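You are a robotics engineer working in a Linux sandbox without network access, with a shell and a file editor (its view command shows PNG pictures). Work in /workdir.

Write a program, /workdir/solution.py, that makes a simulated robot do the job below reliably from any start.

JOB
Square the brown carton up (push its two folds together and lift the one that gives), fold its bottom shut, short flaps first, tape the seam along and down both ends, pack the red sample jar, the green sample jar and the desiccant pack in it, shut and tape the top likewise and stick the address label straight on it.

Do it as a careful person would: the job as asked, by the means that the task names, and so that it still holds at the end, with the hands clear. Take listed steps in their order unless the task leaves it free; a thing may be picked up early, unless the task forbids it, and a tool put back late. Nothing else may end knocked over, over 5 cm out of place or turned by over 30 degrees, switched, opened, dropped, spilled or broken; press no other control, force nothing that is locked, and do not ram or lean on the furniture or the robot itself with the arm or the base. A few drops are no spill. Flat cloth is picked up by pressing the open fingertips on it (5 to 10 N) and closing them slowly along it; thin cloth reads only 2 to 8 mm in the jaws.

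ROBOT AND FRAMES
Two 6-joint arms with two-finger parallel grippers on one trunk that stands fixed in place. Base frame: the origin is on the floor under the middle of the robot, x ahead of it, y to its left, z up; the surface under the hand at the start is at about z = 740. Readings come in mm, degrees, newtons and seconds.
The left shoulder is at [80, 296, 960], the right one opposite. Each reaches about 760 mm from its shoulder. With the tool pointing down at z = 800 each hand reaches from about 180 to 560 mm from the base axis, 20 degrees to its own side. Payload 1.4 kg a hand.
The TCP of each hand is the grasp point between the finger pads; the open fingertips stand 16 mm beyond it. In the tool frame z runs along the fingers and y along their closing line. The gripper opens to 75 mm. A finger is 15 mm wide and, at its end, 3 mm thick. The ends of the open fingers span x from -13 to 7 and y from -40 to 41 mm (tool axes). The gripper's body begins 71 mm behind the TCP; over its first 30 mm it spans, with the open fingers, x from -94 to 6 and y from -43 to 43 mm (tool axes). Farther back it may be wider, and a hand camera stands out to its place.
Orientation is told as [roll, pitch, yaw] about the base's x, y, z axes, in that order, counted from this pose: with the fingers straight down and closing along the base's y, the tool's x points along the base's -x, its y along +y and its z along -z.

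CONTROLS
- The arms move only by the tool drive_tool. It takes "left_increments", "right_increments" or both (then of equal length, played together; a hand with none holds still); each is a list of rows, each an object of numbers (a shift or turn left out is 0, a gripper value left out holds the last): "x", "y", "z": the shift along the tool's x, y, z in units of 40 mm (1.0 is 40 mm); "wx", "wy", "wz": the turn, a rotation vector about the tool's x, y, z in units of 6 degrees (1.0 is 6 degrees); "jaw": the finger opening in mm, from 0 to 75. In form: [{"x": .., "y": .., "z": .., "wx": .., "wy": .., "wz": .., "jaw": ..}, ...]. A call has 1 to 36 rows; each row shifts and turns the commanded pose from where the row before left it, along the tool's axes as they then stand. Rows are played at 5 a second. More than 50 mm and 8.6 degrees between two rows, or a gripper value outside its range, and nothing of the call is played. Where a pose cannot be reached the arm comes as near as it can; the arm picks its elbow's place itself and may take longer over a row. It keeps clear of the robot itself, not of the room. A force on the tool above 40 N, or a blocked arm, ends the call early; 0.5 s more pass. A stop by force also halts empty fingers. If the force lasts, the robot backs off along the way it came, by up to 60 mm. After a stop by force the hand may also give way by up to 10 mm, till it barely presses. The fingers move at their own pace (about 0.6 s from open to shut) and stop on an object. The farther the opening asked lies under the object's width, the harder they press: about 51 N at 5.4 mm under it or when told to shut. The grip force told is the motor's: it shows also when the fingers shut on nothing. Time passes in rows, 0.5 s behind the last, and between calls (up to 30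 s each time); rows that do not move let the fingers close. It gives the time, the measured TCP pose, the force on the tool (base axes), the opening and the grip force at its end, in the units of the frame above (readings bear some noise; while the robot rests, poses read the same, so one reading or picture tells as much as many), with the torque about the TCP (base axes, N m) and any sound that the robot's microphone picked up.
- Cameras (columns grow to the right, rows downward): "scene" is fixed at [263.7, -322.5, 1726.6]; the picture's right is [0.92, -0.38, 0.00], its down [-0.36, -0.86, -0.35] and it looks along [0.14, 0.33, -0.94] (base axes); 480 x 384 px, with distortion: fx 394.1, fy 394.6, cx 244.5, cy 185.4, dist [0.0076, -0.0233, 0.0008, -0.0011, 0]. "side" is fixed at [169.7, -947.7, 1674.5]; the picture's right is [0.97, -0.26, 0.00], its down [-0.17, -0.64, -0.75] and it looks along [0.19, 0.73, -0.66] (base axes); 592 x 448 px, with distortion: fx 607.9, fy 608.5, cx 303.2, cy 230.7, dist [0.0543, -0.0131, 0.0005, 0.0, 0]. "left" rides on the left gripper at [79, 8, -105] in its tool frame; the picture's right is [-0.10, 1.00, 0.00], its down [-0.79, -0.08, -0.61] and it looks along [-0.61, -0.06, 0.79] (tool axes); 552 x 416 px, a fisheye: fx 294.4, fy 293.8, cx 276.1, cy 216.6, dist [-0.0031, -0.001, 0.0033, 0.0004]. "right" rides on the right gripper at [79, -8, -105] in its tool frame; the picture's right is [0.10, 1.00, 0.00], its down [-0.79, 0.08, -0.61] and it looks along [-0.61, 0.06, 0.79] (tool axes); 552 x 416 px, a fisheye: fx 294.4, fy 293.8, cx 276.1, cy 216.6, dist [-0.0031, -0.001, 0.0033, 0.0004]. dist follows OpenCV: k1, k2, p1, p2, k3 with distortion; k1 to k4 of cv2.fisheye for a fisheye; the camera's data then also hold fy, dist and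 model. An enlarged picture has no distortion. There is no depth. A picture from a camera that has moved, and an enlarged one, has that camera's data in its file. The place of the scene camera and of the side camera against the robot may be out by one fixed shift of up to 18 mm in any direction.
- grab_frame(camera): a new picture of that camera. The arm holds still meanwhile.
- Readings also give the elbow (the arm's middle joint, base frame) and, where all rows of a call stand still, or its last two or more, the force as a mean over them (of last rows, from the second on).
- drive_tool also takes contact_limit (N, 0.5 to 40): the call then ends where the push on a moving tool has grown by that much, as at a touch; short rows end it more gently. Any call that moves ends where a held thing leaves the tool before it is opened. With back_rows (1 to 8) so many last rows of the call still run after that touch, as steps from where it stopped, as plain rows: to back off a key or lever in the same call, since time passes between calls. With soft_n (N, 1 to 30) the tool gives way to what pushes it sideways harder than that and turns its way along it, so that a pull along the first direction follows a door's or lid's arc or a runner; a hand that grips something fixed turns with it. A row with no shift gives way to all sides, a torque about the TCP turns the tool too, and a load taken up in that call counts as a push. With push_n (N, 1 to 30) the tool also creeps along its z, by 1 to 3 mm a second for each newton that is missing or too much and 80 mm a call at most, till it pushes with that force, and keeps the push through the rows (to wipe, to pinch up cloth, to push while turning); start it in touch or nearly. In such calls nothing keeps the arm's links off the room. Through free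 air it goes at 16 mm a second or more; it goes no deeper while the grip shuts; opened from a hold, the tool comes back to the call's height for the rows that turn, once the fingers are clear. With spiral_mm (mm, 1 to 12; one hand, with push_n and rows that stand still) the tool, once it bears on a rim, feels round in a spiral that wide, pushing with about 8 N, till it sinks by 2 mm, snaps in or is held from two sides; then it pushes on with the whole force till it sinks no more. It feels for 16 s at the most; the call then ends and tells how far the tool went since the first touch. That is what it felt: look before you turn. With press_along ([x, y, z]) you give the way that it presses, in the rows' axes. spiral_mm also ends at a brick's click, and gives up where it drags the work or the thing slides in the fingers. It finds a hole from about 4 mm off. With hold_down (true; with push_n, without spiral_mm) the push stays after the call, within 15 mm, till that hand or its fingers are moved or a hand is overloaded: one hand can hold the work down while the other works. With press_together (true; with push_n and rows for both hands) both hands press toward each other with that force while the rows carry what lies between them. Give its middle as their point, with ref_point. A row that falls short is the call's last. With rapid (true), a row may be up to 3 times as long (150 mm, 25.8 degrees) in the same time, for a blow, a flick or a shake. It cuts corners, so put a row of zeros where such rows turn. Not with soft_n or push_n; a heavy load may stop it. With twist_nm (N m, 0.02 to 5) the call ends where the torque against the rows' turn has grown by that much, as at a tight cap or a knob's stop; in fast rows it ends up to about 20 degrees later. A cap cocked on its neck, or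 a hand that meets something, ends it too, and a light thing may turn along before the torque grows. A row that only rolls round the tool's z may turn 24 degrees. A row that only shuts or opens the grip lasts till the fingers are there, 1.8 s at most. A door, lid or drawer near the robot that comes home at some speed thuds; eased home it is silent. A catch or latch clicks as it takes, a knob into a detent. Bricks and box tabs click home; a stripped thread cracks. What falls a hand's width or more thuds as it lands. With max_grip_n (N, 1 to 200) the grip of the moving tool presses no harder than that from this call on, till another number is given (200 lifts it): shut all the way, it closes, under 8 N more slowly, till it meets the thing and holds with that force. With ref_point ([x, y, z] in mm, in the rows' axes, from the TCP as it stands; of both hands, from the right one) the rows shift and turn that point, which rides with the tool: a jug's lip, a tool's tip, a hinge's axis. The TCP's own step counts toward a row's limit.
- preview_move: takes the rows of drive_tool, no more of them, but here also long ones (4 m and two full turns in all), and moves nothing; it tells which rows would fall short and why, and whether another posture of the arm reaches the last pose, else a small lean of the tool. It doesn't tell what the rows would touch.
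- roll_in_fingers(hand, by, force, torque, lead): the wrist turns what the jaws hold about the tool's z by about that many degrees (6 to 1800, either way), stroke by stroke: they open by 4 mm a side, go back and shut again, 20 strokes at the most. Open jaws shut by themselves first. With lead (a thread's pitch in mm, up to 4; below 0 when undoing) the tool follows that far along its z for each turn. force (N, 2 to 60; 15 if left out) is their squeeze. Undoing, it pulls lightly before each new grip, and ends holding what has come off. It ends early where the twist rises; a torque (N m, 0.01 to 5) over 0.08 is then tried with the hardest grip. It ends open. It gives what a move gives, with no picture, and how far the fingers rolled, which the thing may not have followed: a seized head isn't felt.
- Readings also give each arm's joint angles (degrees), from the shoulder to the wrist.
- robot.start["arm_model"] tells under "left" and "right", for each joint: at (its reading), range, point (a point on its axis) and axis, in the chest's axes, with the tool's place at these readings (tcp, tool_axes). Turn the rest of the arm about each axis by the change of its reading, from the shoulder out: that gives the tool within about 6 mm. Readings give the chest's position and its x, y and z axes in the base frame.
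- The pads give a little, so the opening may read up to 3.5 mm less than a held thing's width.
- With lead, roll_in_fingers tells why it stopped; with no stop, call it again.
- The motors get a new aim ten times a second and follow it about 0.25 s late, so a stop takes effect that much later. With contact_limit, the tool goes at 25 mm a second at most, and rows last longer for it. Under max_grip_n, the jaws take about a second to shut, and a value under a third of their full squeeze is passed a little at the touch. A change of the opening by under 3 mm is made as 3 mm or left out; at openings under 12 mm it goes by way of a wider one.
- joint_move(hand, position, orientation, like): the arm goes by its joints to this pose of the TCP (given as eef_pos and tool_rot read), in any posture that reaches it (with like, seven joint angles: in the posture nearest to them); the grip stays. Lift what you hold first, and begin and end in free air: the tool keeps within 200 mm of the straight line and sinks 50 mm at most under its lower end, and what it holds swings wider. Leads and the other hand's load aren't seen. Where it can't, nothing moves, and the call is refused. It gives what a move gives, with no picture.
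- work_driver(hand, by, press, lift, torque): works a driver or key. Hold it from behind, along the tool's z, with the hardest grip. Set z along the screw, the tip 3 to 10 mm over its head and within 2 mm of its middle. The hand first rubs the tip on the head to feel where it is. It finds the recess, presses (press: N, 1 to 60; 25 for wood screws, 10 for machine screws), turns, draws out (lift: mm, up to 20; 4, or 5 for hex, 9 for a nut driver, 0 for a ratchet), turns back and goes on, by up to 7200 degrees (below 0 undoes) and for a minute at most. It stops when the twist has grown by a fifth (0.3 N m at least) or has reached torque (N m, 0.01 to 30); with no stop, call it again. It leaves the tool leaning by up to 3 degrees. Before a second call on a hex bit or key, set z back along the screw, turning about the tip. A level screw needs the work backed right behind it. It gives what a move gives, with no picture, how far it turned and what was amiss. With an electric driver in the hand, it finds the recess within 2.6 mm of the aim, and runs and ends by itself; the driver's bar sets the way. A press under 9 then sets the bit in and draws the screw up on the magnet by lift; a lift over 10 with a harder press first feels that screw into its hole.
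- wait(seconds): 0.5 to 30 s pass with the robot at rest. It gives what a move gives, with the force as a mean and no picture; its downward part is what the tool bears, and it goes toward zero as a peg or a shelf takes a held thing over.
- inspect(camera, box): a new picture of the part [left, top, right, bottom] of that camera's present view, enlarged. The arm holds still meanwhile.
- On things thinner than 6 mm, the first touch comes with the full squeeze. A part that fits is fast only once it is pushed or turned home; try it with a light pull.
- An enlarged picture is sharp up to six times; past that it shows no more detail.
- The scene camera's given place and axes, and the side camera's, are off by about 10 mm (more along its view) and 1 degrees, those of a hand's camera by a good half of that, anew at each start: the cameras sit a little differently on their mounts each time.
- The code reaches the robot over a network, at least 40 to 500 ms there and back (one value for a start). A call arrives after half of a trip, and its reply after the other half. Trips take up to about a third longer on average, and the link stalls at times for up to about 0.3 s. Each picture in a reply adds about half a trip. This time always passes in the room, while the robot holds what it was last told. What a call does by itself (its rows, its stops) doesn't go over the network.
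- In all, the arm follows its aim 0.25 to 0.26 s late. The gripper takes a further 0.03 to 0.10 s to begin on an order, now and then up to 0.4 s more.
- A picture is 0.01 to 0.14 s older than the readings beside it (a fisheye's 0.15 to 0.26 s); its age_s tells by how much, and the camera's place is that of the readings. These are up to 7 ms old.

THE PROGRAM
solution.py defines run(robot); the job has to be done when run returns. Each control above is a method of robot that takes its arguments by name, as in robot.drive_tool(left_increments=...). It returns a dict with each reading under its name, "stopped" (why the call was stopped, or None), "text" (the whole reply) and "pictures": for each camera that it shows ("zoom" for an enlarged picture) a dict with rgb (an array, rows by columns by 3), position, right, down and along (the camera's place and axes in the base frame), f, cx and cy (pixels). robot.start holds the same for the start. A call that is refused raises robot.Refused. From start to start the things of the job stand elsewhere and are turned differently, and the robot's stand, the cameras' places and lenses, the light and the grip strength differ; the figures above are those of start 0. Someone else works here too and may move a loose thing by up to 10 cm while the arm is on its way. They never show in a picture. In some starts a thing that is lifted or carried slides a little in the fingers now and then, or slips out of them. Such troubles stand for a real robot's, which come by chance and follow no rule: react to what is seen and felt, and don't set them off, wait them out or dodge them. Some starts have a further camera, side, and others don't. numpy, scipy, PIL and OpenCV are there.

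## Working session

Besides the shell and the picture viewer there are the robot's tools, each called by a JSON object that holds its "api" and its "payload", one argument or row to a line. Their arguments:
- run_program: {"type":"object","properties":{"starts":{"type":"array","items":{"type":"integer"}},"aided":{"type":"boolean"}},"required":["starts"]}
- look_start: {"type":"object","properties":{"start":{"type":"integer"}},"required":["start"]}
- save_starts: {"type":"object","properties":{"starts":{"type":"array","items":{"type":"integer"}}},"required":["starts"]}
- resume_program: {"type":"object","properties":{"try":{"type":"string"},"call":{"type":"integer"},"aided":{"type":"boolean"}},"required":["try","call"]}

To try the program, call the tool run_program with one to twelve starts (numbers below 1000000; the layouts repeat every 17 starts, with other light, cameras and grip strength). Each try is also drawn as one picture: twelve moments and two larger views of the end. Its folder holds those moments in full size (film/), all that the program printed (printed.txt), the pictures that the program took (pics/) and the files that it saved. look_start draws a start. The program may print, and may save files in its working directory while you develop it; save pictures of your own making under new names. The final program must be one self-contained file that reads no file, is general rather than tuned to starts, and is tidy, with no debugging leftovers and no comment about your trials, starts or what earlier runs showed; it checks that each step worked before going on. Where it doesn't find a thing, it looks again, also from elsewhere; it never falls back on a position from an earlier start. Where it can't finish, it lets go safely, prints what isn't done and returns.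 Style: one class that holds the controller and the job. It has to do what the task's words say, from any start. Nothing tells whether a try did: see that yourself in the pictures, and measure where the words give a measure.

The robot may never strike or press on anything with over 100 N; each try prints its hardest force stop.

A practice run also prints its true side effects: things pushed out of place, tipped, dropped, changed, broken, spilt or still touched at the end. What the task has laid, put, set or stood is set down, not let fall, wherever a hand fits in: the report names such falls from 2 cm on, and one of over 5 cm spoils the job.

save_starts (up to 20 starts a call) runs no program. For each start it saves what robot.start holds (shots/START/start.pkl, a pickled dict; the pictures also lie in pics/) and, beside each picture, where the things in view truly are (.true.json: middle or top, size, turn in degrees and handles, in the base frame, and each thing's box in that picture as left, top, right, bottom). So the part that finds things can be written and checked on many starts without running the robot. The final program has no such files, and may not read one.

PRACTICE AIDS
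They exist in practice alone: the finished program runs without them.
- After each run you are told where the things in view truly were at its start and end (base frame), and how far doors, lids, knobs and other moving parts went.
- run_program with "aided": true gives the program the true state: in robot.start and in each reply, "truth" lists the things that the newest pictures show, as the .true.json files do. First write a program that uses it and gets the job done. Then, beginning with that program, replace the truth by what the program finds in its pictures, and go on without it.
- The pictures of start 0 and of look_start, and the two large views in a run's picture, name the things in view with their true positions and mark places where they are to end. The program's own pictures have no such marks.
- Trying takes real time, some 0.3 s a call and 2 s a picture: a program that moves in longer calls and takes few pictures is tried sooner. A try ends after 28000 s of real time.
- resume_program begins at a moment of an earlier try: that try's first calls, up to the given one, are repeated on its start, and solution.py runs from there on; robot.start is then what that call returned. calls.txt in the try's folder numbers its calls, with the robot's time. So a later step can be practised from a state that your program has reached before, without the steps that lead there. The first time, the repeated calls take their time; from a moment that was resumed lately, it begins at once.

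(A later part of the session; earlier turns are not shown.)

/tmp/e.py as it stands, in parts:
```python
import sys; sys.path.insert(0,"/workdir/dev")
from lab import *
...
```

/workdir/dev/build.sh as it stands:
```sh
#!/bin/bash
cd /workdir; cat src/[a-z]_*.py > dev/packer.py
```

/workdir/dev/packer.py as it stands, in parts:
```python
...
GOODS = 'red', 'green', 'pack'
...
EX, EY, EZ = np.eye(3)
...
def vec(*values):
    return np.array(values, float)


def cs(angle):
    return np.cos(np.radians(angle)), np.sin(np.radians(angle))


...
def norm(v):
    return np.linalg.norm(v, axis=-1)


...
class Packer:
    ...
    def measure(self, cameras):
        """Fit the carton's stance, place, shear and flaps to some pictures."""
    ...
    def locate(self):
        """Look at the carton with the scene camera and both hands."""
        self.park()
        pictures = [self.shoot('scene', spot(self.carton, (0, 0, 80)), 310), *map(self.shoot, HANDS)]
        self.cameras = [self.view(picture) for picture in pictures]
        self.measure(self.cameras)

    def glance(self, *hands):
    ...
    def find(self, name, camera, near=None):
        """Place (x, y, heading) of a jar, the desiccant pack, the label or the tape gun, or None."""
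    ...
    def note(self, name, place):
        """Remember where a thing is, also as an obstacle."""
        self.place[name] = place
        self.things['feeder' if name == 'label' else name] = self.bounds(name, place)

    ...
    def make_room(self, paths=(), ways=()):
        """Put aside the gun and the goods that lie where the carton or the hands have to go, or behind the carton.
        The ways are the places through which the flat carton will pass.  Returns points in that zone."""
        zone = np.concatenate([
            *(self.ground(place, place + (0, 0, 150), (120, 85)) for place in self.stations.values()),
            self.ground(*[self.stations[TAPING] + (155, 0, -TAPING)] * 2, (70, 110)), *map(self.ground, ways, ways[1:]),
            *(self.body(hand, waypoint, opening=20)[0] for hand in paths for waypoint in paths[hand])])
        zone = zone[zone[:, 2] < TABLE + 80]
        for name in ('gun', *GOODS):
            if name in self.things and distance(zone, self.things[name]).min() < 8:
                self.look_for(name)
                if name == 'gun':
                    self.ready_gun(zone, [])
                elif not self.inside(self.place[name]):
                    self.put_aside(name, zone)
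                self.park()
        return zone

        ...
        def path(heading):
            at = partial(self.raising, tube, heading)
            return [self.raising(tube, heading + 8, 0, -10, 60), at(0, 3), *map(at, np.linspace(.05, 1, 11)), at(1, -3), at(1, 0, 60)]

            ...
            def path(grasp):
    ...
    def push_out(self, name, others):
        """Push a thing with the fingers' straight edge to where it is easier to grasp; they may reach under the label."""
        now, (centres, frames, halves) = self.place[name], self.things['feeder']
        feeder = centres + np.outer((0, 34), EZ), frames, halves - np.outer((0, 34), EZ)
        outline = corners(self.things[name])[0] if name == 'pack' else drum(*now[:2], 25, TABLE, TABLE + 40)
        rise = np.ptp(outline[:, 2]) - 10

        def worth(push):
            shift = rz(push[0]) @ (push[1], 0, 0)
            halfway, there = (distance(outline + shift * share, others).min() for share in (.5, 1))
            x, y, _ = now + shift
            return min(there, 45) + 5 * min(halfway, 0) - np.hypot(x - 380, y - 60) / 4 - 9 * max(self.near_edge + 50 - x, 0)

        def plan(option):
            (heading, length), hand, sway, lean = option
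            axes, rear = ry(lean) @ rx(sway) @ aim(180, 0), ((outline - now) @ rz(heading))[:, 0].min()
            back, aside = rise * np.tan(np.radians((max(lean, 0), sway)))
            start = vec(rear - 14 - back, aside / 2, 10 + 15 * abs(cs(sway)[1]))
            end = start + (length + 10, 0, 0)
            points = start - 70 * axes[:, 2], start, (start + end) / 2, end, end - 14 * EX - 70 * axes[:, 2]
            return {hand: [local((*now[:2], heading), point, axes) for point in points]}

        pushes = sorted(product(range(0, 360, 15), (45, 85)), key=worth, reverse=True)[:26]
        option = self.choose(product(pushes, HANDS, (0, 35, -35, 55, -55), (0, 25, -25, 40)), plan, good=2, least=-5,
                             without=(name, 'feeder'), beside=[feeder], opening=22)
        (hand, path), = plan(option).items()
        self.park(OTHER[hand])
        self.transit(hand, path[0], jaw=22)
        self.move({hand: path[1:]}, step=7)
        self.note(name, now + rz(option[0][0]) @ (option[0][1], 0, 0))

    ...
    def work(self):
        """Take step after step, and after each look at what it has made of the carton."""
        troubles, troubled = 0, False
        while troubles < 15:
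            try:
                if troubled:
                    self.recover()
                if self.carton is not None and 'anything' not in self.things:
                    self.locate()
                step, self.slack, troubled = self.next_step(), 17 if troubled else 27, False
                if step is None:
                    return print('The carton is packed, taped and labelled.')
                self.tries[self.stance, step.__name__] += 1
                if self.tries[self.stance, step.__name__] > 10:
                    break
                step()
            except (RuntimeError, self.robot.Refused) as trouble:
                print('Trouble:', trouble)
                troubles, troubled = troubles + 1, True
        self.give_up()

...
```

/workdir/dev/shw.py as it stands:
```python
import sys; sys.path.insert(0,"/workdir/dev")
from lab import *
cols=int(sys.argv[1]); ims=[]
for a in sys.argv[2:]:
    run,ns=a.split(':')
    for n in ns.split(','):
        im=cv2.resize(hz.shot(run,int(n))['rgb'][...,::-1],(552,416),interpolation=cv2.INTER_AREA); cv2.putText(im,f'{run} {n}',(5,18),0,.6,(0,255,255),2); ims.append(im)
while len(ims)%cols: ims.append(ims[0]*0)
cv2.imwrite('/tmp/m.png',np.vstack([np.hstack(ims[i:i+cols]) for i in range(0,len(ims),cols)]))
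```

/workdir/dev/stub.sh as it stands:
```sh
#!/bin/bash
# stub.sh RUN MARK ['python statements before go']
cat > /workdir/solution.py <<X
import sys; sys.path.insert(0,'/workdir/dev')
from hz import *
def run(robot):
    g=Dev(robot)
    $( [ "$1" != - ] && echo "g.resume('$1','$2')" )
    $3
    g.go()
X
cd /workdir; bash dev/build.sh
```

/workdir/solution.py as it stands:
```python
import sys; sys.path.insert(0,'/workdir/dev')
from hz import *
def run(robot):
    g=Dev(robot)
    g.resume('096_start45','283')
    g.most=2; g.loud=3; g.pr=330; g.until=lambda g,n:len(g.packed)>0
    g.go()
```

View /tmp/m.png

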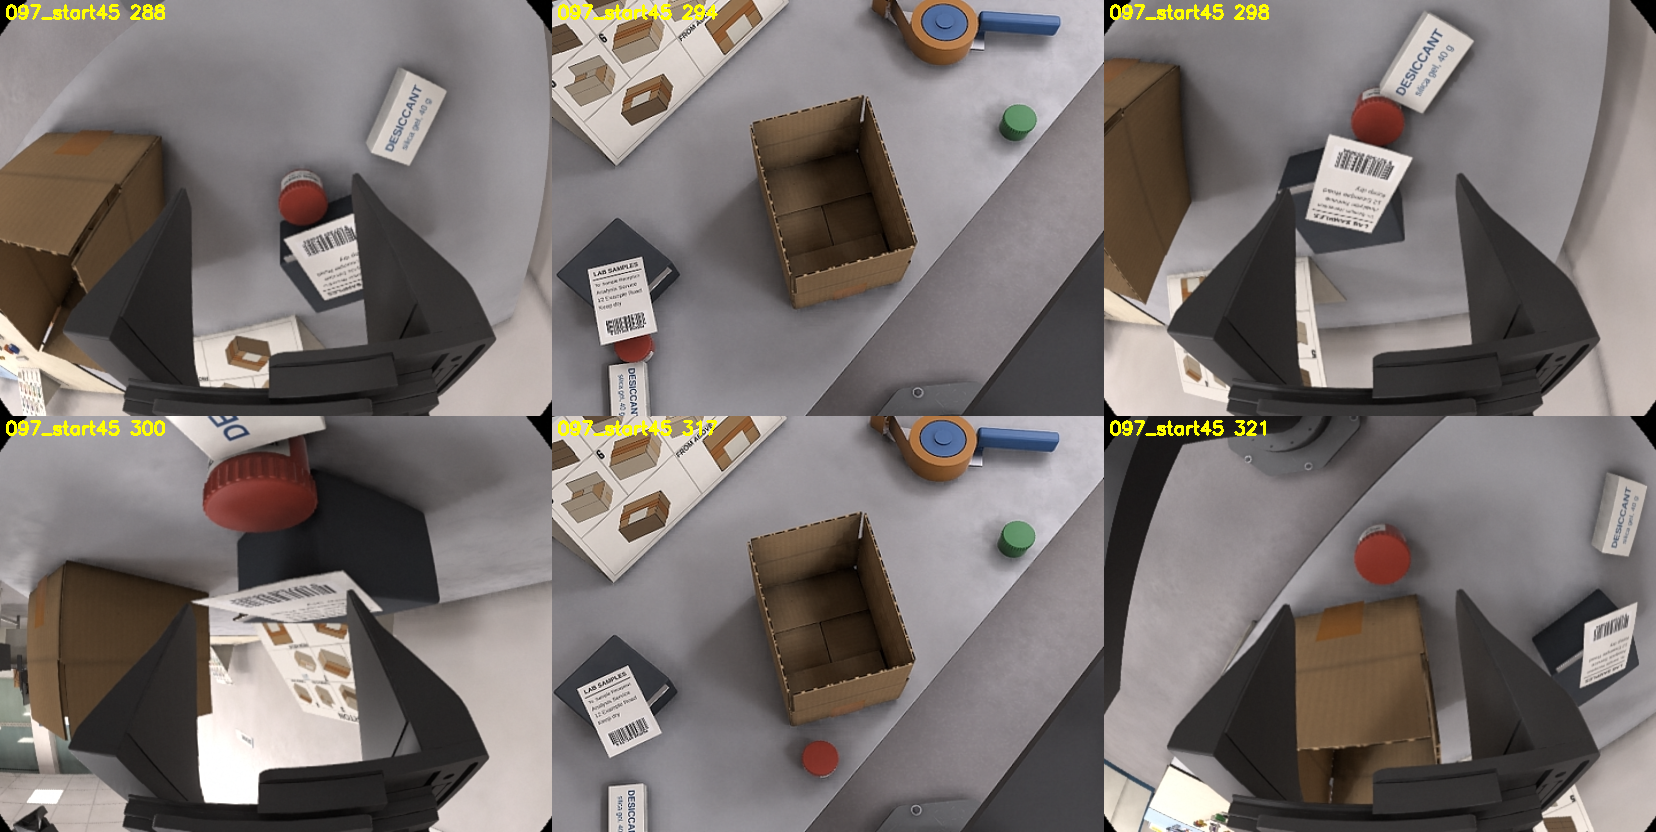

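```bash
cd /workdir && python3 - <<'E'
import sys; sys.path.insert(0,'/workdir/dev'); from ed import *
sub(F,"        feeder = centres + np.outer((0, 34), EZ), frames, halves - np.outer((0, 34), EZ)\n",
"        feeder = centres + vec((0, 0, 0), (0, 0, 42)), frames, halves + vec((0, 0, 0), (12, 12, -18))\n")
sub(F,"start = vec(rear - 14 - back, aside / 2, 10 + 15 * abs(cs(sway)[1]))","start = vec(rear - 14 - back, np.clip(aside / 2, -9, 9), 10 + 13 * abs(cs(sway)[1]))")
sub(F,"(0, 35, -35, 55, -55)","(0, 35, -35, 60, -60)")
sub(C,'''        """Look at the carton with the scene camera and both hands."""''','''        """Look at the carton with the scene camera and both hands, and at what has been moved round it."""''')
sub(C,'''        self.measure(self.cameras)
''','''        for name in ('gun', *GOODS):
            seen = self.find(name, self.cameras[0], self.place[name]) if name in self.things else None
            if seen is not None and norm((seen - self.place[name])[:2]) > 28:
                self.note(name, seen)
        self.measure(self.cameras)
''')
sub(H,"step.__name__] > 10:","step.__name__] > 14:")
E
bash dev/build.sh; python3 /tmp/e.py real;  bash dev/stub.sh 096_start45 283 "g.most=2; g.loud=1; g.until=lambda g,n:g.place['red'][0]<500"
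```

```text
([(((165, 85), 'right', -35, 40), 6, 0.1)], True) [534.4  15.3 141.6]
([(((270, 85), 'left', 60, 0), -3, 1.9), (((180, 45), 'left', 0, 40), -1, 1.7)], True) [519.5  41.    0. ]
```

{"api": "resume_program", "payload": {
  "try": "096_start45",
  "call": 283,
  "aided": true
}}

```text
start 45: the program ran to its end; ended at 819 s after 38 calls; force stops 0; side effects: none; picture: runs/098_start45/film.png
truly, at the start (base frame, mm): brown carton middle [512.0, -120.0, 742.0], turned -90.0 degrees; red sample jar middle [366.0, 53.0, 760.0], turned -166.0 degrees; brown carton inside top [467.0, -120.0, 823.0], turned -90.0 degrees; green sample jar middle [372.0, 137.0, 760.0], turned -15.0 degrees; desiccant pack middle [530.0, 259.0, 752.0], turned 138.0 degrees; address label middle [627.0, 140.0, 815.0], turned -90.0 degrees; brown carton left bottom flap middle [425.0, -85.0, 748.0], turned to 0.0 degrees (shut 90.0, open 0.0); brown carton front bottom flap middle [421.0, -120.0, 742.0], turned to 0.0 degrees (shut 90.0, open 0.0); label feeder middle [653.0, 140.0, 777.0], turned -90.0 degrees; brown carton back bottom flap middle [421.0, -280.0, 751.0], turned to 0.0 degrees (shut 90.0, open 0.0); brown carton left wall middle [512.0, -85.0, 748.0], turned to 2.0 degrees (shut 90.0, open 0.0); brown carton right bottom flap middle [424.0, -315.0, 745.0], turned to -0.0 degrees (shut 90.0, open 0.0); brown carton back wall middle [512.0, -280.0, 751.0], turned to 178.0 degrees (shut 90.0, open 0.0); brown carton left top flap middle [599.0, -85.0, 748.0], turned to 0.0 degrees (shut 90.0, open 0.0); brown carton right wall middle [512.0, -315.0, 745.0], turned to 2.0 degrees (shut 90.0, open 0.0); brown carton front top flap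 middle [603.0, -120.0, 742.0], turned to 0.0 degrees (shut 90.0, open 0.0)
truly, at the end (base frame, mm): brown carton middle [424.0, -204.0, 792.0], turned 146.0 degrees; red sample jar middle [363.0, 37.0, 760.0], turned -114.0 degrees; brown carton inside top [470.0, -136.0, 748.0], turned 146.0 degrees; green sample jar middle [364.0, -444.0, 760.0], turned -15.0 degrees; desiccant pack middle [530.0, 259.0, 752.0], turned 138.0 degrees; address label middle [627.0, 140.0, 815.0], turned -90.0 degrees; brown carton front top flap middle [424.0, -203.0, 884.0], turned to 1.2 degrees (shut 90.0, open 0.0); brown carton right top flap middle [371.0, -70.0, 880.0], turned to 0.9 degrees (shut 90.0, open 0.0); label feeder middle [653.0, 140.0, 777.0], turned -90.0 degrees; brown carton back top flap middle [511.0, -66.0, 884.0], turned to 0.4 degrees (shut 90.0, open 0.0); brown carton right wall middle [371.0, -69.0, 792.0], turned to 87.9 degrees (shut 90.0, open 0.0)
truly, parts that move: brown carton left bottom flap turns from 90 (shut) to 0 (open) degrees: 0 at the start, 0 to 89.8 on the way, 89.8 at the end; brown carton front bottom flap turns from 90 (shut) to 0 (open) degrees: 0 at the start, 0 to 90.1 on the way, 90.1 at the end; brown carton back bottom flap turns from 90 (shut) to 0 (open) degrees: 0 at the start, 0 to 90.1 on the way, 90 at the end; brown carton left wall turns from 90 (shut) to 0 (open) degrees: 2 at the start, 2 to 87.9 on the way, 87.9 at the end; brown carton right bottom flap turns from 90 (shut) to 0 (open) degrees: -0 at the start, -0 to 89.8 on the way, 89.8 at the end; brown carton back wall turns from 90 (shut) to 0 (open) degrees: 178 at the start, 92.1 to 178 on the way, 92.1 at the end; brown carton left top flap turns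 from 90 (shut) to 0 (open) degrees: 0 at the start, 0 to 0 on the way, 0 at the end; brown carton right wall turns from 90 (shut) to 0 (open) degrees: 2 at the start, 2 to 87.9 on the way, 87.9 at the end
```

```bash
cd /workdir && bash dev/stub.sh - - "g.most=5" && python3 dev/dry.py 4 | grep -v OFFSET | tail -3
```

```text
 gun [ 466.  -579.7   35. ] [ 450.8 -539.7   10. ]
The carton is packed, taped and labelled.
== end call 323 t=1017 cpu=27
```

{"api": "run_program", "payload": {
  "starts": [51,52,53,54,55,59,60,61,63,64],
  "aided": true
}}

```text
start 51: the program ran to its end; ended at 1289 s after 537 calls; force stops 0; side effects: none; picture: runs/099_start51/film.png
truly, at the start (base frame, mm): brown carton middle [412.0, -70.0, 742.0], turned -90.0 degrees; red sample jar middle [300.0, 237.0, 760.0], turned 121.0 degrees; brown carton inside top [367.0, -70.0, 823.0], turned -90.0 degrees; green sample jar middle [424.0, 189.0, 760.0], turned -6.0 degrees; desiccant pack middle [430.0, 304.0, 752.0], turned -174.0 degrees; address label middle [527.0, 190.0, 815.0], turned -90.0 degrees; brown carton left bottom flap middle [325.0, -35.0, 748.0], turned to 0.0 degrees (shut 90.0, open 0.0); brown carton front bottom flap middle [321.0, -70.0, 742.0], turned to 0.0 degrees (shut 90.0, open 0.0); brown carton left wall middle [412.0, -35.0, 748.0], turned to 2.0 degrees (shut 90.0, open 0.0); brown carton back bottom flap middle [321.0, -230.0, 751.0], turned to 0.0 degrees (shut 90.0, open 0.0); brown carton left top flap middle [499.0, -35.0, 748.0], turned to 0.0 degrees (shut 90.0, open 0.0); brown carton back wall middle [412.0, -230.0, 751.0], turned to 178.0 degrees (shut 90.0, open 0.0); brown carton front top flap middle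 [503.0, -70.0, 742.0], turned to 0.0 degrees (shut 90.0, open 0.0); label feeder middle [553.0, 190.0, 777.0], turned -90.0 degrees; brown carton back top flap middle [503.0, -230.0, 751.0], turned to 0.0 degrees (shut 90.0, open 0.0)
truly, at the end (base frame, mm): brown carton middle [408.0, -200.0, 792.0], turned 145.0 degrees; red sample jar middle [518.0, -171.0, 767.0], turned 27.0 degrees; brown carton inside top [454.0, -133.0, 748.0], turned 145.0 degrees; green sample jar middle [482.0, -137.0, 766.0], turned -139.0 degrees; desiccant pack middle [403.0, -101.0, 759.0], turned 142.0 degrees; address label middle [433.0, -166.0, 845.0], turned -124.0 degrees; label feeder middle [553.0, 190.0, 777.0], turned -90.0 degrees; brown carton front top flap middle [431.0, -167.0, 843.0], turned to 90.2 degrees (shut 90.0, open 0.0); brown carton right top flap middle [391.0, -89.0, 839.0], turned to 89.9 degrees (shut 90.0, open 0.0); brown carton back top flap middle [477.0, -99.0, 843.0], turned to 90.0 degrees (shut 90.0, open 0.0); brown carton left top flap middle [517.0, -176.0, 839.0], turned to 89.9 degrees (shut 90.0, open 0.0); brown carton right wall middle [358.0, -66.0, 792.0], turned to 89.7 degrees (shut 90.0, open 0.0)
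truly, parts that move: brown carton left bottom flap turns from 90 (shut) to 0 (open) degrees: 0 at the start, 0 to 139.4 on the way, 89.7 at the end; brown carton front bottom flap turns from 90 (shut) to 0 (open) degrees: 0 at the start, -2.3 to 90.3 on the way, 90 at the end; brown carton left wall turns from 90 (shut) to 0 (open) degrees: 2 at the start, 2 to 101.5 on the way, 89.7 at the end; brown carton back bottom flap turns from 90 (shut) to 0 (open) degrees: 0 at the start, -2.8 to 90.3 on the way, 90 at the end; brown carton left top flap turns from 90 (shut) to 0 (open) degrees: 0 at the start, 0 to 128.9 on the way, 89.9 at the end; brown carton back wall turns from 90 (shut) to 0 (open) degrees: 178 at the start, 78.5 to 178 on the way, 90.3 at the end; brown carton front top flap turns from 90 (shut) to 0 (open) degrees: 0 at the start, -2.2 to 90.3 on the way, 90.2 at the end; brown carton back top flap turns from 90 (shut) to 0 (open) degrees: 0 at the start, -0.7 to 90.3 on the way, 90 at the end

start 52: the program ran to its end; ended at 885 s after 353 calls; force stops 0; side effects: none; picture: runs/099_start52/film.png
truly, at the start (base frame, mm): brown carton middle [518.0, -119.0, 742.0], turned -89.0 degrees; red sample jar middle [323.0, -84.0, 760.0], turned 158.0 degrees; brown carton inside top [473.0, -120.0, 823.0], turned -89.0 degrees; green sample jar middle [394.0, 214.0, 760.0], turned -178.0 degrees; desiccant pack middle [395.0, 102.0, 752.0], turned -1.0 degrees; address label middle [571.0, 132.0, 815.0], turned -79.0 degrees; brown carton front bottom flap middle [426.0, -120.0, 742.0], turned to 0.0 degrees (shut 90.0, open 0.0); brown carton left bottom flap middle [430.0, -85.0, 748.0], turned to 0.0 degrees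 (shut 90.0, open 0.0); brown carton back bottom flap middle [428.0, -280.0, 751.0], turned to 0.0 degrees (shut 90.0, open 0.0); brown carton right bottom flap middle [432.0, -315.0, 745.0], turned to -0.0 degrees (shut 90.0, open 0.0); brown carton left wall middle [517.0, -84.0, 748.0], turned to 2.0 degrees (shut 90.0, open 0.0); brown carton back wall middle [519.0, -279.0, 751.0], turned to 178.0 degrees (shut 90.0, open 0.0); brown carton right wall middle [520.0, -314.0, 745.0], turned to 2.0 degrees (shut 90.0, open 0.0); brown carton left top flap middle [605.0, -83.0, 748.0], turned to 0.0 degrees (shut 90.0, open 0.0); brown carton front top flap middle [609.0, -118.0, 742.0], turned to 0.0 degrees (shut 90.0, open 0.0); brown carton back top flap middle [611.0, -278.0, 751.0], turned to 0.0 degrees (shut 90.0, open 0.0)
truly, at the end (base frame, mm): brown carton middle [421.0, -201.0, 792.0], turned 145.0 degrees; red sample jar middle [611.0, 51.0, 760.0], turned 123.0 degrees; brown carton inside top [467.0, -134.0, 748.0], turned 145.0 degrees; green sample jar middle [394.0, 214.0, 760.0], turned -178.0 degrees; desiccant pack middle [499.0, 272.0, 752.0], turned 57.0 degrees; address label middle [571.0, 132.0, 815.0], turned -79.0 degrees; brown carton back top flap middle [510.0, -64.0, 884.0], turned to 0.4 degrees (shut 90.0, open 0.0); label feeder middle [597.0, 137.0, 777.0], turned -79.0 degrees; brown carton right top flap middle [369.0, -66.0, 880.0], turned to 0.0 degrees (shut 90.0, open 0.0); brown carton back wall middle [510.0, -64.0, 792.0], turned to 92.0 degrees (shut 90.0, open 0.0); brown carton right wall middle [369.0, -66.0, 792.0], turned to 88.0 degrees (shut 90.0, open 0.0); brown carton back bottom flap middle [487.0, -97.0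, 742.0], turned to 90.1 degrees (shut 90.0, open 0.0); brown carton right bottom flap middle [403.0, -88.0, 746.0], turned to 89.8 degrees (shut 90.0, open 0.0); brown carton left top flap middle [562.0, -199.0, 880.0], turned to 0.0 degrees (shut 90.0, open 0.0); brown carton front top flap middle [422.0, -200.0, 884.0], turned to 1.5 degrees (shut 90.0, open 0.0); brown carton left wall middle [562.0, -199.0, 792.0], turned to 88.0 degrees (shut 90.0, open 0.0)
truly, parts that move: brown carton front bottom flap turns from 90 (shut) to 0 (open) degrees: 0 at the start, -3.2 to 90.3 on the way, 90.1 at the end; brown carton left bottom flap turns from 90 (shut) to 0 (open) degrees: 0 at the start, 0 to 138.8 on the way, 89.8 at the end; brown carton back bottom flap turns from 90 (shut) to 0 (open) degrees: 0 at the start, -2.1 to 90.3 on the way, 90.1 at the end; brown carton right bottom flap turns from 90 (shut) to 0 (open) degrees: -0 at the start, -0 to 137.5 on the way, 89.8 at the end; brown carton left wall turns from 90 (shut) to 0 (open) degrees: 2 at the start, 2 to 99 on the way, 88 at the end; brown carton back wall turns from 90 (shut) to 0 (open) degrees: 178 at the start, 81 to 178 on the way, 92 at the end; brown carton right wall turns from 90 (shut) to 0 (open) degrees: 2 at the start, 2 to 99 on the way, 88 at the end; brown carton left top flap turns from 90 (shut) to 0 (open) degrees: 0 at the start, 0 to 0 on the way, 0 at the end

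start 53: the program ran to its end; ended at 580 s after 267 calls; force stops 0; side effects: parcel back is still touched; picture: runs/099_start53/film.png
truly, at the start (base frame, mm): brown carton middle [500.0, -211.0, 742.0], turned -73.0 degrees; red sample jar middle [569.0, 140.0, 760.0], turned 179.0 degrees; brown carton inside top [458.0, -224.0, 823.0], turned -73.0 degrees; green sample jar middle [451.0, 72.0, 760.0], turned 68.0 degrees; desiccant pack middle [564.0, 8.0, 752.0], turned 129.0 degrees; address label middle [703.0, 62.0, 815.0], turned -123.0 degrees; brown carton left bottom flap middle [407.0, -203.0, 748.0], turned to 0.0 degrees (shut 90.0, open 0.0); brown carton front bottom flap middle [413.0, -238.0, 742.0], turned to 0.0 degrees (shut 90.0, open 0.0); brown carton left wall middle [490.0, -178.0, 748.0], turned to 2.0 degrees (shut 90.0, open 0.0); brown carton left top flap middle [574.0, -153.0, 748.0], turned to 0.0 degrees (shut 90.0, open 0.0); brown carton back bottom flap middle [459.0, -391.0, 751.0], turned to 0.0 degrees (shut 90.0, open 0.0); brown carton front top flap middle [588.0, -185.0, 742.0], turned to 0.0 degrees (shut 90.0, open 0.0); brown carton back wall middle [547.0, -365.0, 751.0], turned to 178.0 degrees (shut 90.0, open 0.0)
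truly, at the end (base frame, mm): brown carton middle [490.0, -61.0, 742.0], turned -105.0 degrees; red sample jar middle [569.0, 140.0, 760.0], turned 179.0 degrees; brown carton inside top [447.0, -50.0, 823.0], turned -105.0 degrees; green sample jar middle [449.0, 141.0, 760.0], turned 68.0 degrees; desiccant pack middle [435.0, 257.0, 752.0], turned -123.0 degrees; address label middle [703.0, 62.0, 815.0], turned -123.0 degrees; brown carton left wall middle [518.0, 48.0, 824.0], turned to 87.0 degrees (shut 90.0, open 0.0); brown carton right wall middle [459.0, -178.0, 823.0], turned to 87.0 degrees (shut 90.0, open 0.0); brown carton left bottom flap middle [433.0, 51.0, 823.0], turned to 27.7 degrees (shut 90.0, open 0.0); brown carton right bottom flap middle [374.0, -156.0, 823.0], turned to -0.0 degrees (shut 90.0, open 0.0); brown carton back wall middle [487.0, -69.0, 905.0], turned to 93.1 degrees (shut 90.0, open 0.0); brown carton back bottom flap middle [399.0, -46.0, 905.0], turned to 0.0 degrees (shut 90.0, open 0.0); brown carton left top flap middle [603.0, 26.0, 824.0], turned to 0.0 degrees (shut 90.0, open 0.0); brown carton right top flap middle [543.0, -200.0, 823.0], turned to -0.0 degrees (shut 90.0, open 0.0); brown carton back top flap middle [576.0, -92.0, 905.0], turned to 0.0 degrees (shut 90.0, open 0.0); brown carton front bottom flap middle [401.0, -38.0, 742.0], turned to 0.1 degrees (shut 90.0, open 0.0)
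truly, parts that move: brown carton left bottom flap turns from 90 (shut) to 0 (open) degrees: 0 at the start, 0 to 54.6 on the way, 27.7 at the end; brown carton front bottom flap turns from 90 (shut) to 0 (open) degrees: 0 at the start, -4.8 to 0.2 on the way, 0.1 at the end; brown carton left wall turns from 90 (shut) to 0 (open) degrees: 2 at the start, 2 to 99 on the way, 87 at the end; brown carton left top flap turns from 90 (shut) to 0 (open) degrees: 0 at the start, 0 to 0 on the way, 0 at the end; brown carton back bottom flap turns from 90 (shut) to 0 (open) degrees: 0 at the start, 0 to 0 on the way, 0 at the end; brown carton front top flap turns from 90 (shut) to 0 (open) degrees: 0 at the start, 0 to 1.3 on the way, 1.3 at the end; brown carton back wall turns from 90 (shut) to 0 (open) degrees: 178 at the start, 81 to 178 on the way, 93.1 at the end; brown carton back top flap turns from 90 (shut) to 0 (open) degrees: 0 at the start, 0 to 0 on the way, 0 at the end

start 54: the program ran to its end; ended at 1189 s after 512 calls; force stops 0; side effects: none; picture: runs/099_start54/film.png
truly, at the start (base frame, mm): red sample jar middle [260.0, 90.0, 760.0], turned 144.0 degrees; brown carton inside top [435.0, -118.0, 823.0], turned -131.0 degrees; green sample jar middle [371.0, 293.0, 760.0], turned -78.0 degrees; desiccant pack middle [374.0, 79.0, 752.0], turned 29.0 degrees; address label middle [514.0, 126.0, 815.0], turned -112.0 degrees; brown carton back bottom flap middle [295.0, -209.0, 751.0], turned to 0.0 degrees (shut 90.0, open 0.0); brown carton front bottom flap middle [399.0, -88.0, 742.0], turned to 0.0 degrees (shut 90.0, open 0.0); brown carton right bottom flap middle [275.0, -238.0, 745.0], turned to -0.0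 degrees (shut 90.0, open 0.0); brown carton left bottom flap middle [425.0, -63.0, 748.0], turned to 0.0 degrees (shut 90.0, open 0.0); brown carton back wall middle [364.0, -268.0, 751.0], turned to 178.0 degrees (shut 90.0, open 0.0); brown carton right wall middle [341.0, -295.0, 745.0], turned to 2.0 degrees (shut 90.0, open 0.0); brown carton left wall middle [491.0, -120.0, 748.0], turned to 2.0 degrees (shut 90.0, open 0.0); label feeder middle [538.0, 116.0, 777.0], turned -112.0 degrees; brown carton back top flap middle [434.0, -328.0, 751.0], turned to 0.0 degrees (shut 90.0, open 0.0); brown carton right top flap middle [408.0, -352.0, 745.0], turned to -0.0 degrees (shut 90.0, open 0.0); brown carton front top flap middle [538.0, -206.0, 742.0], turned to 0.0 degrees (shut 90.0, open 0.0)
truly, at the end (base frame, mm): brown carton middle [403.0, -202.0, 792.0], turned 145.0 degrees; red sample jar middle [509.0, -171.0, 767.0], turned 33.0 degrees; brown carton inside top [450.0, -135.0, 748.0], turned 145.0 degrees; green sample jar middle [465.0, -141.0, 765.0], turned -114.0 degrees; desiccant pack middle [402.0, -97.0, 759.0], turned 139.0 degrees; address label middle [427.0, -165.0, 845.0], turned -125.0 degrees; label feeder middle [538.0, 116.0, 777.0], turned -112.0 degrees; brown carton front top flap middle [426.0, -169.0, 843.0], turned to 90.2 degrees (shut 90.0, open 0.0); brown carton right top flap middle [387.0, -90.0, 839.0], turned to 89.9 degrees (shut 90.0, open 0.0); brown carton back top flap middle [473.0, -100.0, 843.0], turned to 90.0 degrees (shut 90.0, open 0.0)
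truly, parts that move: brown carton back bottom flap turns from 90 (shut) to 0 (open) degrees: 0 at the start, -2.4 to 90.3 on the way, 90 at the end; brown carton front bottom flap turns from 90 (shut) to 0 (open) degrees: 0 at the start, -3.5 to 90.3 on the way, 90 at the end; brown carton right bottom flap turns from 90 (shut) to 0 (open) degrees: -0 at the start, -0 to 137.2 on the way, 89.7 at the end; brown carton left bottom flap turns from 90 (shut) to 0 (open) degrees: 0 at the start, 0 to 138.4 on the way, 89.7 at the end; brown carton back wall turns from 90 (shut) to 0 (open) degrees: 178 at the start, 77.1 to 178 on the way, 90.5 at the end; brown carton right wall turns from 90 (shut) to 0 (open) degrees: 2 at the start, 2 to 102.9 on the way, 89.5 at the end; brown carton left wall turns from 90 (shut) to 0 (open) degrees: 2 at the start, 2 to 102.9 on the way, 89.5 at the end; brown carton back top flap turns from 90 (shut) to 0 (open) degrees: 0 at the start, -1.7 to 90.3 on the way, 90 at the end

start 55: the program ran to its end; ended at 1268 s after 516 calls; force stops 0; side effects: none; picture: runs/099_start55/film.png
truly, at the start (base frame, mm): red sample jar middle [494.0, 137.0, 760.0], turned -35.0 degrees; brown carton inside top [477.0, -88.0, 823.0], turned -94.0 degrees; green sample jar middle [410.0, 79.0, 760.0], turned 158.0 degrees; desiccant pack middle [395.0, 160.0, 752.0], turned 4.0 degrees; address label middle [614.0, 110.0, 815.0], turned -76.0 degrees; brown carton front bottom flap middle [431.0, -85.0, 742.0], turned to 0.0 degrees (shut 90.0, open 0.0); brown carton left bottom flap middle [437.0, -50.0, 748.0], turned to 0.0 degrees (shut 90.0, open 0.0); brown carton back bottom flap middle [419.0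, -244.0, 751.0], turned to 0.0 degrees (shut 90.0, open 0.0); brown carton left wall middle [524.0, -56.0, 748.0], turned to 2.0 degrees (shut 90.0, open 0.0); brown carton back wall middle [510.0, -251.0, 751.0], turned to 178.0 degrees (shut 90.0, open 0.0); brown carton left top flap middle [612.0, -62.0, 748.0], turned to 0.0 degrees (shut 90.0, open 0.0); brown carton front top flap middle [613.0, -98.0, 742.0], turned to 0.0 degrees (shut 90.0, open 0.0); brown carton back top flap middle [601.0, -257.0, 751.0], turned to 0.0 degrees (shut 90.0, open 0.0); label feeder middle [639.0, 117.0, 777.0], turned -76.0 degrees
truly, at the end (base frame, mm): brown carton middle [419.0, -269.0, 792.0], turned 149.0 degrees; red sample jar middle [521.0, -231.0, 767.0], turned -81.0 degrees; brown carton inside top [461.0, -199.0, 748.0], turned 149.0 degrees; green sample jar middle [476.0, -202.0, 765.0], turned 86.0 degrees; desiccant pack middle [410.0, -165.0, 759.0], turned 145.0 degrees; address label middle [443.0, -223.0, 845.0], turned -118.0 degrees; brown carton right top flap middle [395.0, -159.0, 839.0], turned to 89.8 degrees (shut 90.0, open 0.0); brown carton front top flap middle [440.0, -234.0, 843.0], turned to 90.1 degrees (shut 90.0, open 0.0); label feeder middle [639.0, 116.0, 777.0], turned -76.0 degrees; brown carton back top flap middle [482.0, -163.0, 843.0], turned to 90.1 degrees (shut 90.0, open 0.0); brown carton right wall middle [361.0, -138.0, 792.0], turned to 89.7 degrees (shut 90.0, open 0.0)
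truly, parts that move: brown carton front bottom flap turns from 90 (shut) to 0 (open) degrees: 0 at the start, -2.8 to 90.3 on the way, 90 at the end; brown carton left bottom flap turns from 90 (shut) to 0 (open) degrees: 0 at the start, 0 to 138.9 on the way, 89.7 at the end; brown carton back bottom flap turns from 90 (shut) to 0 (open) degrees: 0 at the start, -2.2 to 90.3 on the way, 90 at the end; brown carton left wall turns from 90 (shut) to 0 (open) degrees: 2 at the start, 2 to 97.4 on the way, 89.7 at the end; brown carton back wall turns from 90 (shut) to 0 (open) degrees: 178 at the start, 82.6 to 178 on the way, 90.3 at the end; brown carton left top flap turns from 90 (shut) to 0 (open) degrees: 0 at the start, 0 to 128.9 on the way, 89.8 at the end; brown carton front top flap turns from 90 (shut) to 0 (open) degrees: 0 at the start, -1 to 90.3 on the way, 90.1 at the end; brown carton back top flap turns from 90 (shut) to 0 (open) degrees: 0 at the start, 0 to 90.3 on the way, 90.1 at the end

start 59: the program ran to its end; ended at 1311 s after 570 calls; force stops 0; side effects: none; picture: runs/099_start59/film.png
truly, at the start (base frame, mm): brown carton middle [375.0, -99.0, 742.0], turned -73.0 degrees; red sample jar middle [476.0, 290.0, 760.0], turned -89.0 degrees; brown carton inside top [332.0, -112.0, 823.0], turned -73.0 degrees; green sample jar middle [345.0, 167.0, 760.0], turned 54.0 degrees; desiccant pack middle [444.0, 124.0, 752.0], turned 101.0 degrees; address label middle [598.0, 135.0, 815.0], turned -62.0 degrees; brown carton left bottom flap middle [281.0, -92.0, 748.0], turned to 0.0 degrees (shut 90.0, open 0.0); brown carton front bottom flap middle [288.0, -126.0, 742.0], turned to 0.0 degrees (shut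 90.0, open 0.0); brown carton left wall middle [365.0, -66.0, 748.0], turned to 2.0 degrees (shut 90.0, open 0.0); brown carton left top flap middle [448.0, -40.0, 748.0], turned to 0.0 degrees (shut 90.0, open 0.0); brown carton back bottom flap middle [335.0, -279.0, 751.0], turned to 0.0 degrees (shut 90.0, open 0.0); brown carton front top flap middle [462.0, -72.0, 742.0], turned to 0.0 degrees (shut 90.0, open 0.0); brown carton back wall middle [422.0, -252.0, 751.0], turned to 178.0 degrees (shut 90.0, open 0.0); brown carton right bottom flap middle [349.0, -311.0, 745.0], turned to -0.0 degrees (shut 90.0, open 0.0); brown carton right wall middle [433.0, -286.0, 745.0], turned to 2.0 degrees (shut 90.0, open 0.0); brown carton back top flap middle [510.0, -225.0, 751.0], turned to 0.0 degrees (shut 90.0, open 0.0)
truly, at the end (base frame, mm): brown carton middle [398.0, -236.0, 792.0], turned 143.0 degrees; red sample jar middle [510.0, -213.0, 767.0], turned -22.0 degrees; brown carton inside top [447.0, -171.0, 748.0], turned 143.0 degrees; green sample jar middle [457.0, -169.0, 768.0], turned 53.0 degrees; desiccant pack middle [396.0, -132.0, 759.0], turned 138.0 degrees; address label middle [427.0, -206.0, 845.0], turned -128.0 degrees; label feeder middle [621.0, 148.0, 777.0], turned -62.0 degrees; brown carton front top flap middle [423.0, -204.0, 843.0], turned to 90.2 degrees (shut 90.0, open 0.0); brown carton right top flap middle [386.0, -125.0, 839.0], turned to 89.9 degrees (shut 90.0, open 0.0); brown carton back top flap middle [472.0, -137.0, 843.0], turned to 90.0 degrees (shut 90.0, open 0.0)
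truly, parts that move: brown carton left bottom flap turns from 90 (shut) to 0 (open) degrees: 0 at the start, 0 to 139.8 on the way, 89.7 at the end; brown carton front bottom flap turns from 90 (shut) to 0 (open) degrees: 0 at the start, -2.7 to 90.3 on the way, 90 at the end; brown carton left wall turns from 90 (shut) to 0 (open) degrees: 2 at the start, 2 to 89.8 on the way, 89.7 at the end; brown carton left top flap turns from 90 (shut) to 0 (open) degrees: 0 at the start, 0 to 128.9 on the way, 89.9 at the end; brown carton back bottom flap turns from 90 (shut) to 0 (open) degrees: 0 at the start, -2.1 to 90.3 on the way, 90 at the end; brown carton front top flap turns from 90 (shut) to 0 (open) degrees: 0 at the start, -2.5 to 90.3 on the way, 90.2 at the end; brown carton back wall turns from 90 (shut) to 0 (open) degrees: 178 at the start, 90.2 to 178 on the way, 90.3 at the end; brown carton right bottom flap turns from 90 (shut) to 0 (open) degrees: -0 at the start, -0 to 137.5 on the way, 89.7 at the end

start 60: the program ran to its end; ended at 2553 s after 1050 calls; force stops 1, the hardest at 40 N; side effects: none; picture: runs/099_start60/film.png
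truly, at the start (base frame, mm): brown carton middle [503.0, -199.0, 742.0], turned -95.0 degrees; red sample jar middle [371.0, 117.0, 760.0], turned 11.0 degrees; brown carton inside top [458.0, -195.0, 823.0], turned -95.0 degrees; green sample jar middle [448.0, 181.0, 760.0], turned 72.0 degrees; desiccant pack middle [428.0, -8.0, 752.0], turned 50.0 degrees; address label middle [582.0, 83.0, 815.0], turned -74.0 degrees; brown carton left bottom flap middle [419.0, -156.0, 748.0], turned to 0.0 degrees (shut 90.0, open 0.0); brown carton front bottom flap middle [412.0, -191.0, 742.0], turned to 0.0 degrees (shut 90.0, open 0.0); brown carton left wall middle [506.0, -164.0, 748.0], turned to 2.0 degrees (shut 90.0, open 0.0); brown carton back bottom flap middle [398.0, -350.0, 751.0], turned to 0.0 degrees (shut 90.0, open 0.0); brown carton back wall middle [489.0, -358.0, 751.0], turned to 178.0 degrees (shut 90.0, open 0.0); brown carton left top flap middle [593.0, -171.0, 748.0], turned to 0.0 degrees (shut 90.0, open 0.0); brown carton front top flap middle [594.0, -207.0, 742.0], turned to 0.0 degrees (shut 90.0, open 0.0); label feeder middle [607.0, 90.0, 777.0], turned -74.0 degrees; brown carton back top flap middle [580.0, -366.0, 751.0], turned to 0.0 degrees (shut 90.0, open 0.0)
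truly, at the end (base frame, mm): brown carton middle [404.0, -303.0, 792.0], turned 145.0 degrees; red sample jar middle [511.0, -274.0, 767.0], turned -26.0 degrees; brown carton inside top [451.0, -236.0, 748.0], turned 145.0 degrees; green sample jar middle [462.0, -238.0, 763.0], turned 29.0 degrees; desiccant pack middle [398.0, -198.0, 759.0], turned 141.0 degrees; address label middle [426.0, -265.0, 845.0], turned -125.0 degrees; brown carton right top flap middle [388.0, -191.0, 839.0], turned to 89.8 degrees (shut 90.0, open 0.0); label feeder middle [606.0, 89.0, 777.0], turned -74.0 degrees; brown carton front top flap middle [427.0, -270.0, 843.0], turned to 90.1 degrees (shut 90.0, open 0.0); brown carton back top flap middle [473.0, -201.0, 843.0], turned to 90.0 degrees (shut 90.0, open 0.0); brown carton right wall middle [354.0, -168.0, 792.0], turned to 89.2 degrees (shut 90.0, open 0.0)
truly, parts that move: brown carton left bottom flap turns from 90 (shut) to 0 (open) degrees: 0 at the start, 0 to 139 on the way, 89.7 at the end; brown carton front bottom flap turns from 90 (shut) to 0 (open) degrees: 0 at the start, -3.1 to 90.3 on the way, 90 at the end; brown carton left wall turns from 90 (shut) to 0 (open) degrees: 2 at the start, 2 to 97.1 on the way, 89.2 at the end; brown carton back bottom flap turns from 90 (shut) to 0 (open) degrees: 0 at the start, -2.1 to 90.3 on the way, 90 at the end; brown carton back wall turns from 90 (shut) to 0 (open) degrees: 178 at the start, 82.9 to 178 on the way, 90.8 at the end; brown carton left top flap turns from 90 (shut) to 0 (open) degrees: 0 at the start, 0 to 128.9 on the way, 89.8 at the end; brown carton front top flap turns from 90 (shut) to 0 (open) degrees: 0 at the start, -2 to 90.3 on the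 way, 90.1 at the end; brown carton back top flap turns from 90 (shut) to 0 (open) degrees: 0 at the start, -1.9 to 90.3 on the way, 90 at the end

start 61: the program ran to its end; ended at 1241 s after 526 calls; force stops 0; side effects: none; picture: runs/099_start61/film.png
truly, at the start (base frame, mm): brown carton middle [344.0, -38.0, 742.0], turned -88.0 degrees; red sample jar middle [287.0, 152.0, 760.0], turned -107.0 degrees; brown carton inside top [299.0, -39.0, 823.0], turned -88.0 degrees; green sample jar middle [457.0, 312.0, 760.0], turned -74.0 degrees; desiccant pack middle [322.0, 253.0, 752.0], turned -69.0 degrees; address label middle [459.0, 185.0, 815.0], turned -97.0 degrees; brown carton left bottom flap middle [255.0, -5.0, 748.0], turned to 0.0 degrees (shut 90.0, open 0.0); brown carton front bottom flap middle [252.0, -41.0, 742.0], turned to 0.0 degrees (shut 90.0, open 0.0); brown carton left wall middle [343.0, -3.0, 748.0], turned to 2.0 degrees (shut 90.0, open 0.0); brown carton left top flap middle [430.0, -1.0, 748.0], turned to 0.0 degrees (shut 90.0, open 0.0); brown carton back bottom flap middle [257.0, -200.0, 751.0], turned to 0.0 degrees (shut 90.0, open 0.0); brown carton front top flap middle [435.0, -36.0, 742.0], turned to 0.0 degrees (shut 90.0, open 0.0); brown carton back wall middle [348.0, -198.0, 751.0], turned to 178.0 degrees (shut 90.0, open 0.0); brown carton right bottom flap middle [262.0, -235.0, 745.0], turned to -0.0 degrees (shut 90.0, open 0.0); label feeder middle [484.0, 182.0, 777.0], turned -97.0 degrees; brown carton right wall middle [349.0, -233.0, 745.0], turned to 2.0 degrees (shut 90.0, open 0.0)
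truly, at the end (base frame, mm): brown carton middle [417.0, -210.0, 792.0], turned 146.0 degrees; red sample jar middle [519.0, -174.0, 767.0], turned 156.0 degrees; brown carton inside top [463.0, -142.0, 748.0], turned 146.0 degrees; green sample jar middle [475.0, -145.0, 763.0], turned -157.0 degrees; desiccant pack middle [411.0, -108.0, 759.0], turned -39.0 degrees; address label middle [445.0, -163.0, 845.0], turned -122.0 degrees; label feeder middle [484.0, 181.0, 777.0], turned -97.0 degrees; brown carton front top flap middle [440.0, -176.0, 843.0], turned to 90.1 degrees (shut 90.0, open 0.0); brown carton right top flap middle [400.0, -99.0, 839.0], turned to 89.9 degrees (shut 90.0, open 0.0)
truly, parts that move: brown carton left bottom flap turns from 90 (shut) to 0 (open) degrees: 0 at the start, 0 to 138.2 on the way, 89.7 at the end; brown carton front bottom flap turns from 90 (shut) to 0 (open) degrees: 0 at the start, -2.9 to 90.3 on the way, 90 at the end; brown carton left wall turns from 90 (shut) to 0 (open) degrees: 2 at the start, 2 to 98.4 on the way, 89.8 at the end; brown carton left top flap turns from 90 (shut) to 0 (open) degrees: 0 at the start, 0 to 128.9 on the way, 89.9 at the end; brown carton back bottom flap turns from 90 (shut) to 0 (open) degrees: 0 at the start, -2.2 to 90.3 on the way, 90 at the end; brown carton front top flap turns from 90 (shut) to 0 (open) degrees: 0 at the start, -3.8 to 90.3 on the way, 90.1 at the end; brown carton back wall turns from 90 (shut) to 0 (open) degrees: 178 at the start, 81.6 to 178 on the way, 90.2 at the end; brown carton right bottom flap turns from 90 (shut) to 0 (open) degrees: -0 at the start, -0 to 138 on the way, 89.7 at the end

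start 63: the program ran to its end; ended at 569 s after 256 calls; force stops 0; side effects: none; picture: runs/099_start63/film.png
truly, at the start (base frame, mm): brown carton middle [463.0, -155.0, 742.0], turned -7.0 degrees; red sample jar middle [401.0, 271.0, 760.0], turned -14.0 degrees; brown carton inside top [458.0, -200.0, 823.0], turned -7.0 degrees; green sample jar middle [405.0, 54.0, 760.0], turned 136.0 degrees; desiccant pack middle [381.0, 156.0, 752.0], turned -98.0 degrees; address label middle [569.0, 68.0, 815.0], turned -109.0 degrees; brown carton left wall middle [428.0, -151.0, 748.0], turned to 2.0 degrees (shut 90.0, open 0.0); brown carton left bottom flap middle [418.0, -238.0, 748.0], turned to 0.0 degrees (shut 90.0, open 0.0); brown carton left top flap middle [439.0, -64.0, 748.0], turned to 0.0 degrees (shut 90.0, open 0.0); brown carton front bottom flap middle [453.0, -246.0, 742.0], turned to 0.0 degrees (shut 90.0, open 0.0); brown carton front top flap middle [474.0, -65.0, 742.0], turned to 0.0 degrees (shut 90.0, open 0.0); label feeder middle [593.0, 59.0, 777.0], turned -109.0 degrees; brown carton back wall middle [622.0, -174.0, 751.0], turned to 178.0 degrees (shut 90.0, open 0.0); brown carton back bottom flap middle [611.0, -265.0, 751.0], turned to 0.0 degrees (shut 90.0, open 0.0); brown carton back top flap middle [633.0, -83.0, 751.0], turned to 0.0 degrees (shut 90.0, open 0.0)
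truly, at the end (base frame, mm): brown carton middle [434.0, -122.0, 742.0], turned -91.0 degrees; red sample jar middle [401.0, 271.0, 760.0], turned -14.0 degrees; brown carton inside top [389.0, -121.0, 823.0], turned -91.0 degrees; green sample jar middle [334.0, 182.0, 760.0], turned 152.0 degrees; desiccant pack middle [452.0, 179.0, 752.0], turned -122.0 degrees; address label middle [569.0, 68.0, 815.0], turned -109.0 degrees; label feeder middle [593.0, 59.0, 777.0], turned -109.0 degrees
truly, parts that move: brown carton left wall turns from 90 (shut) to 0 (open) degrees: 2 at the start, 2 to 2 on the way, 2 at the end; brown carton left bottom flap turns from 90 (shut) to 0 (open) degrees: 0 at the start, 0 to 0 on the way, 0 at the end; brown carton left top flap turns from 90 (shut) to 0 (open) degrees: 0 at the start, 0 to 0.4 on the way, 0.2 at the end; brown carton front bottom flap turns from 90 (shut) to 0 (open) degrees: 0 at the start, 0 to 0.1 on the way, 0.1 at the end; brown carton front top flap turns from 90 (shut) to 0 (open) degrees: 0 at the start, 0 to 0.2 on the way, 0.1 at the end; brown carton back wall turns from 90 (shut) to 0 (open) degrees: 178 at the start, 178 to 178 on the way, 178 at the end; brown carton back bottom flap turns from 90 (shut) to 0 (open) degrees: 0 at the start, 0 to 0.5 on the way, 0.3 at the end; brown carton back top flap turns from 90 (shut) to 0 (open) degrees: 0 at the start, 0 to 0.5 on the way, 0.4 at the end

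start 64: the program ran to its end; ended at 1518 s after 579 calls; force stops 0; side effects: none; picture: runs/099_start64/film.png
truly, at the start (base frame, mm): brown carton middle [512.0, -220.0, 742.0], turned -90.0 degrees; red sample jar middle [628.0, -69.0, 760.0], turned 99.0 degrees; brown carton inside top [467.0, -220.0, 823.0], turned -90.0 degrees; green sample jar middle [409.0, 80.0, 760.0], turned -90.0 degrees; desiccant pack middle [499.0, 64.0, 752.0], turned -16.0 degrees; address label middle [627.0, 40.0, 815.0], turned -90.0 degrees; brown carton left bottom flap middle [424.0, -185.0, 748.0], turned to 0.0 degrees (shut 90.0, open 0.0); brown carton front bottom flap middle [421.0, -220.0, 742.0], turned to 0.0 degrees (shut 90.0, open 0.0); brown carton left wall middle [512.0, -185.0, 748.0], turned to 2.0 degrees (shut 90.0, open 0.0); brown carton back bottom flap middle [421.0, -380.0, 751.0], turned to 0.0 degrees (shut 90.0, open 0.0); brown carton right bottom flap middle [424.0, -415.0, 745.0], turned to -0.0 degrees (shut 90.0, open 0.0); brown carton back wall middle [512.0, -380.0, 751.0], turned to 178.0 degrees (shut 90.0, open 0.0); brown carton left top flap middle [599.0, -185.0, 748.0], turned to 0.0 degrees (shut 90.0, open 0.0); brown carton front top flap middle [603.0, -220.0, 742.0], turned to 0.0 degrees (shut 90.0, open 0.0); brown carton right wall middle [512.0, -415.0, 745.0], turned to 2.0 degrees (shut 90.0, open 0.0); brown carton back top flap middle [603.0, -380.0, 751.0], turned to 0.0 degrees (shut 90.0, open 0.0)
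truly, at the end (base frame, mm): brown carton middle [413.0, -266.0, 792.0], turned 144.0 degrees; red sample jar middle [523.0, -232.0, 767.0], turned -27.0 degrees; brown carton inside top [460.0, -200.0, 748.0], turned 144.0 degrees; green sample jar middle [476.0, -201.0, 765.0], turned -136.0 degrees; address label middle [437.0, -231.0, 845.0], turned -126.0 degrees; brown carton right top flap middle [398.0, -155.0, 839.0], turned to 89.8 degrees (shut 90.0, open 0.0); brown carton front top flap middle [436.0, -233.0, 843.0], turned to 90.1 degrees (shut 90.0, open 0.0); brown carton back top flap middle [484.0, -166.0, 843.0], turned to 90.0 degrees (shut 90.0, open 0.0); brown carton right wall middle [365.0, -131.0, 792.0], turned to 89.6 degrees (shut 90.0, open 0.0)
truly, parts that move: brown carton left bottom flap turns from 90 (shut) to 0 (open) degrees: 0 at the start, 0 to 138.9 on the way, 89.7 at the end; brown carton front bottom flap turns from 90 (shut) to 0 (open) degrees: 0 at the start, -3 to 90.3 on the way, 90 at the end; brown carton left wall turns from 90 (shut) to 0 (open) degrees: 2 at the start, 2 to 97.1 on the way, 89.6 at the end; brown carton back bottom flap turns from 90 (shut) to 0 (open) degrees: 0 at the start, -2.1 to 90.3 on the way, 90 at the end; brown carton right bottom flap turns from 90 (shut) to 0 (open) degrees: -0 at the start, -0 to 135.5 on the way, 89.7 at the end; brown carton back wall turns from 90 (shut) to 0 (open) degrees: 178 at the start, 82.9 to 178 on the way, 90.4 at the end; brown carton left top flap turns from 90 (shut) to 0 (open) degrees: 0 at the start, 0 to 128.9 on the way, 89.8 at the end; brown carton front top flap turns from 90 (shut) to 0 (open) degrees: 0 at the start, -2.2 to 90.3 on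 the way, 90.1 at the end
```

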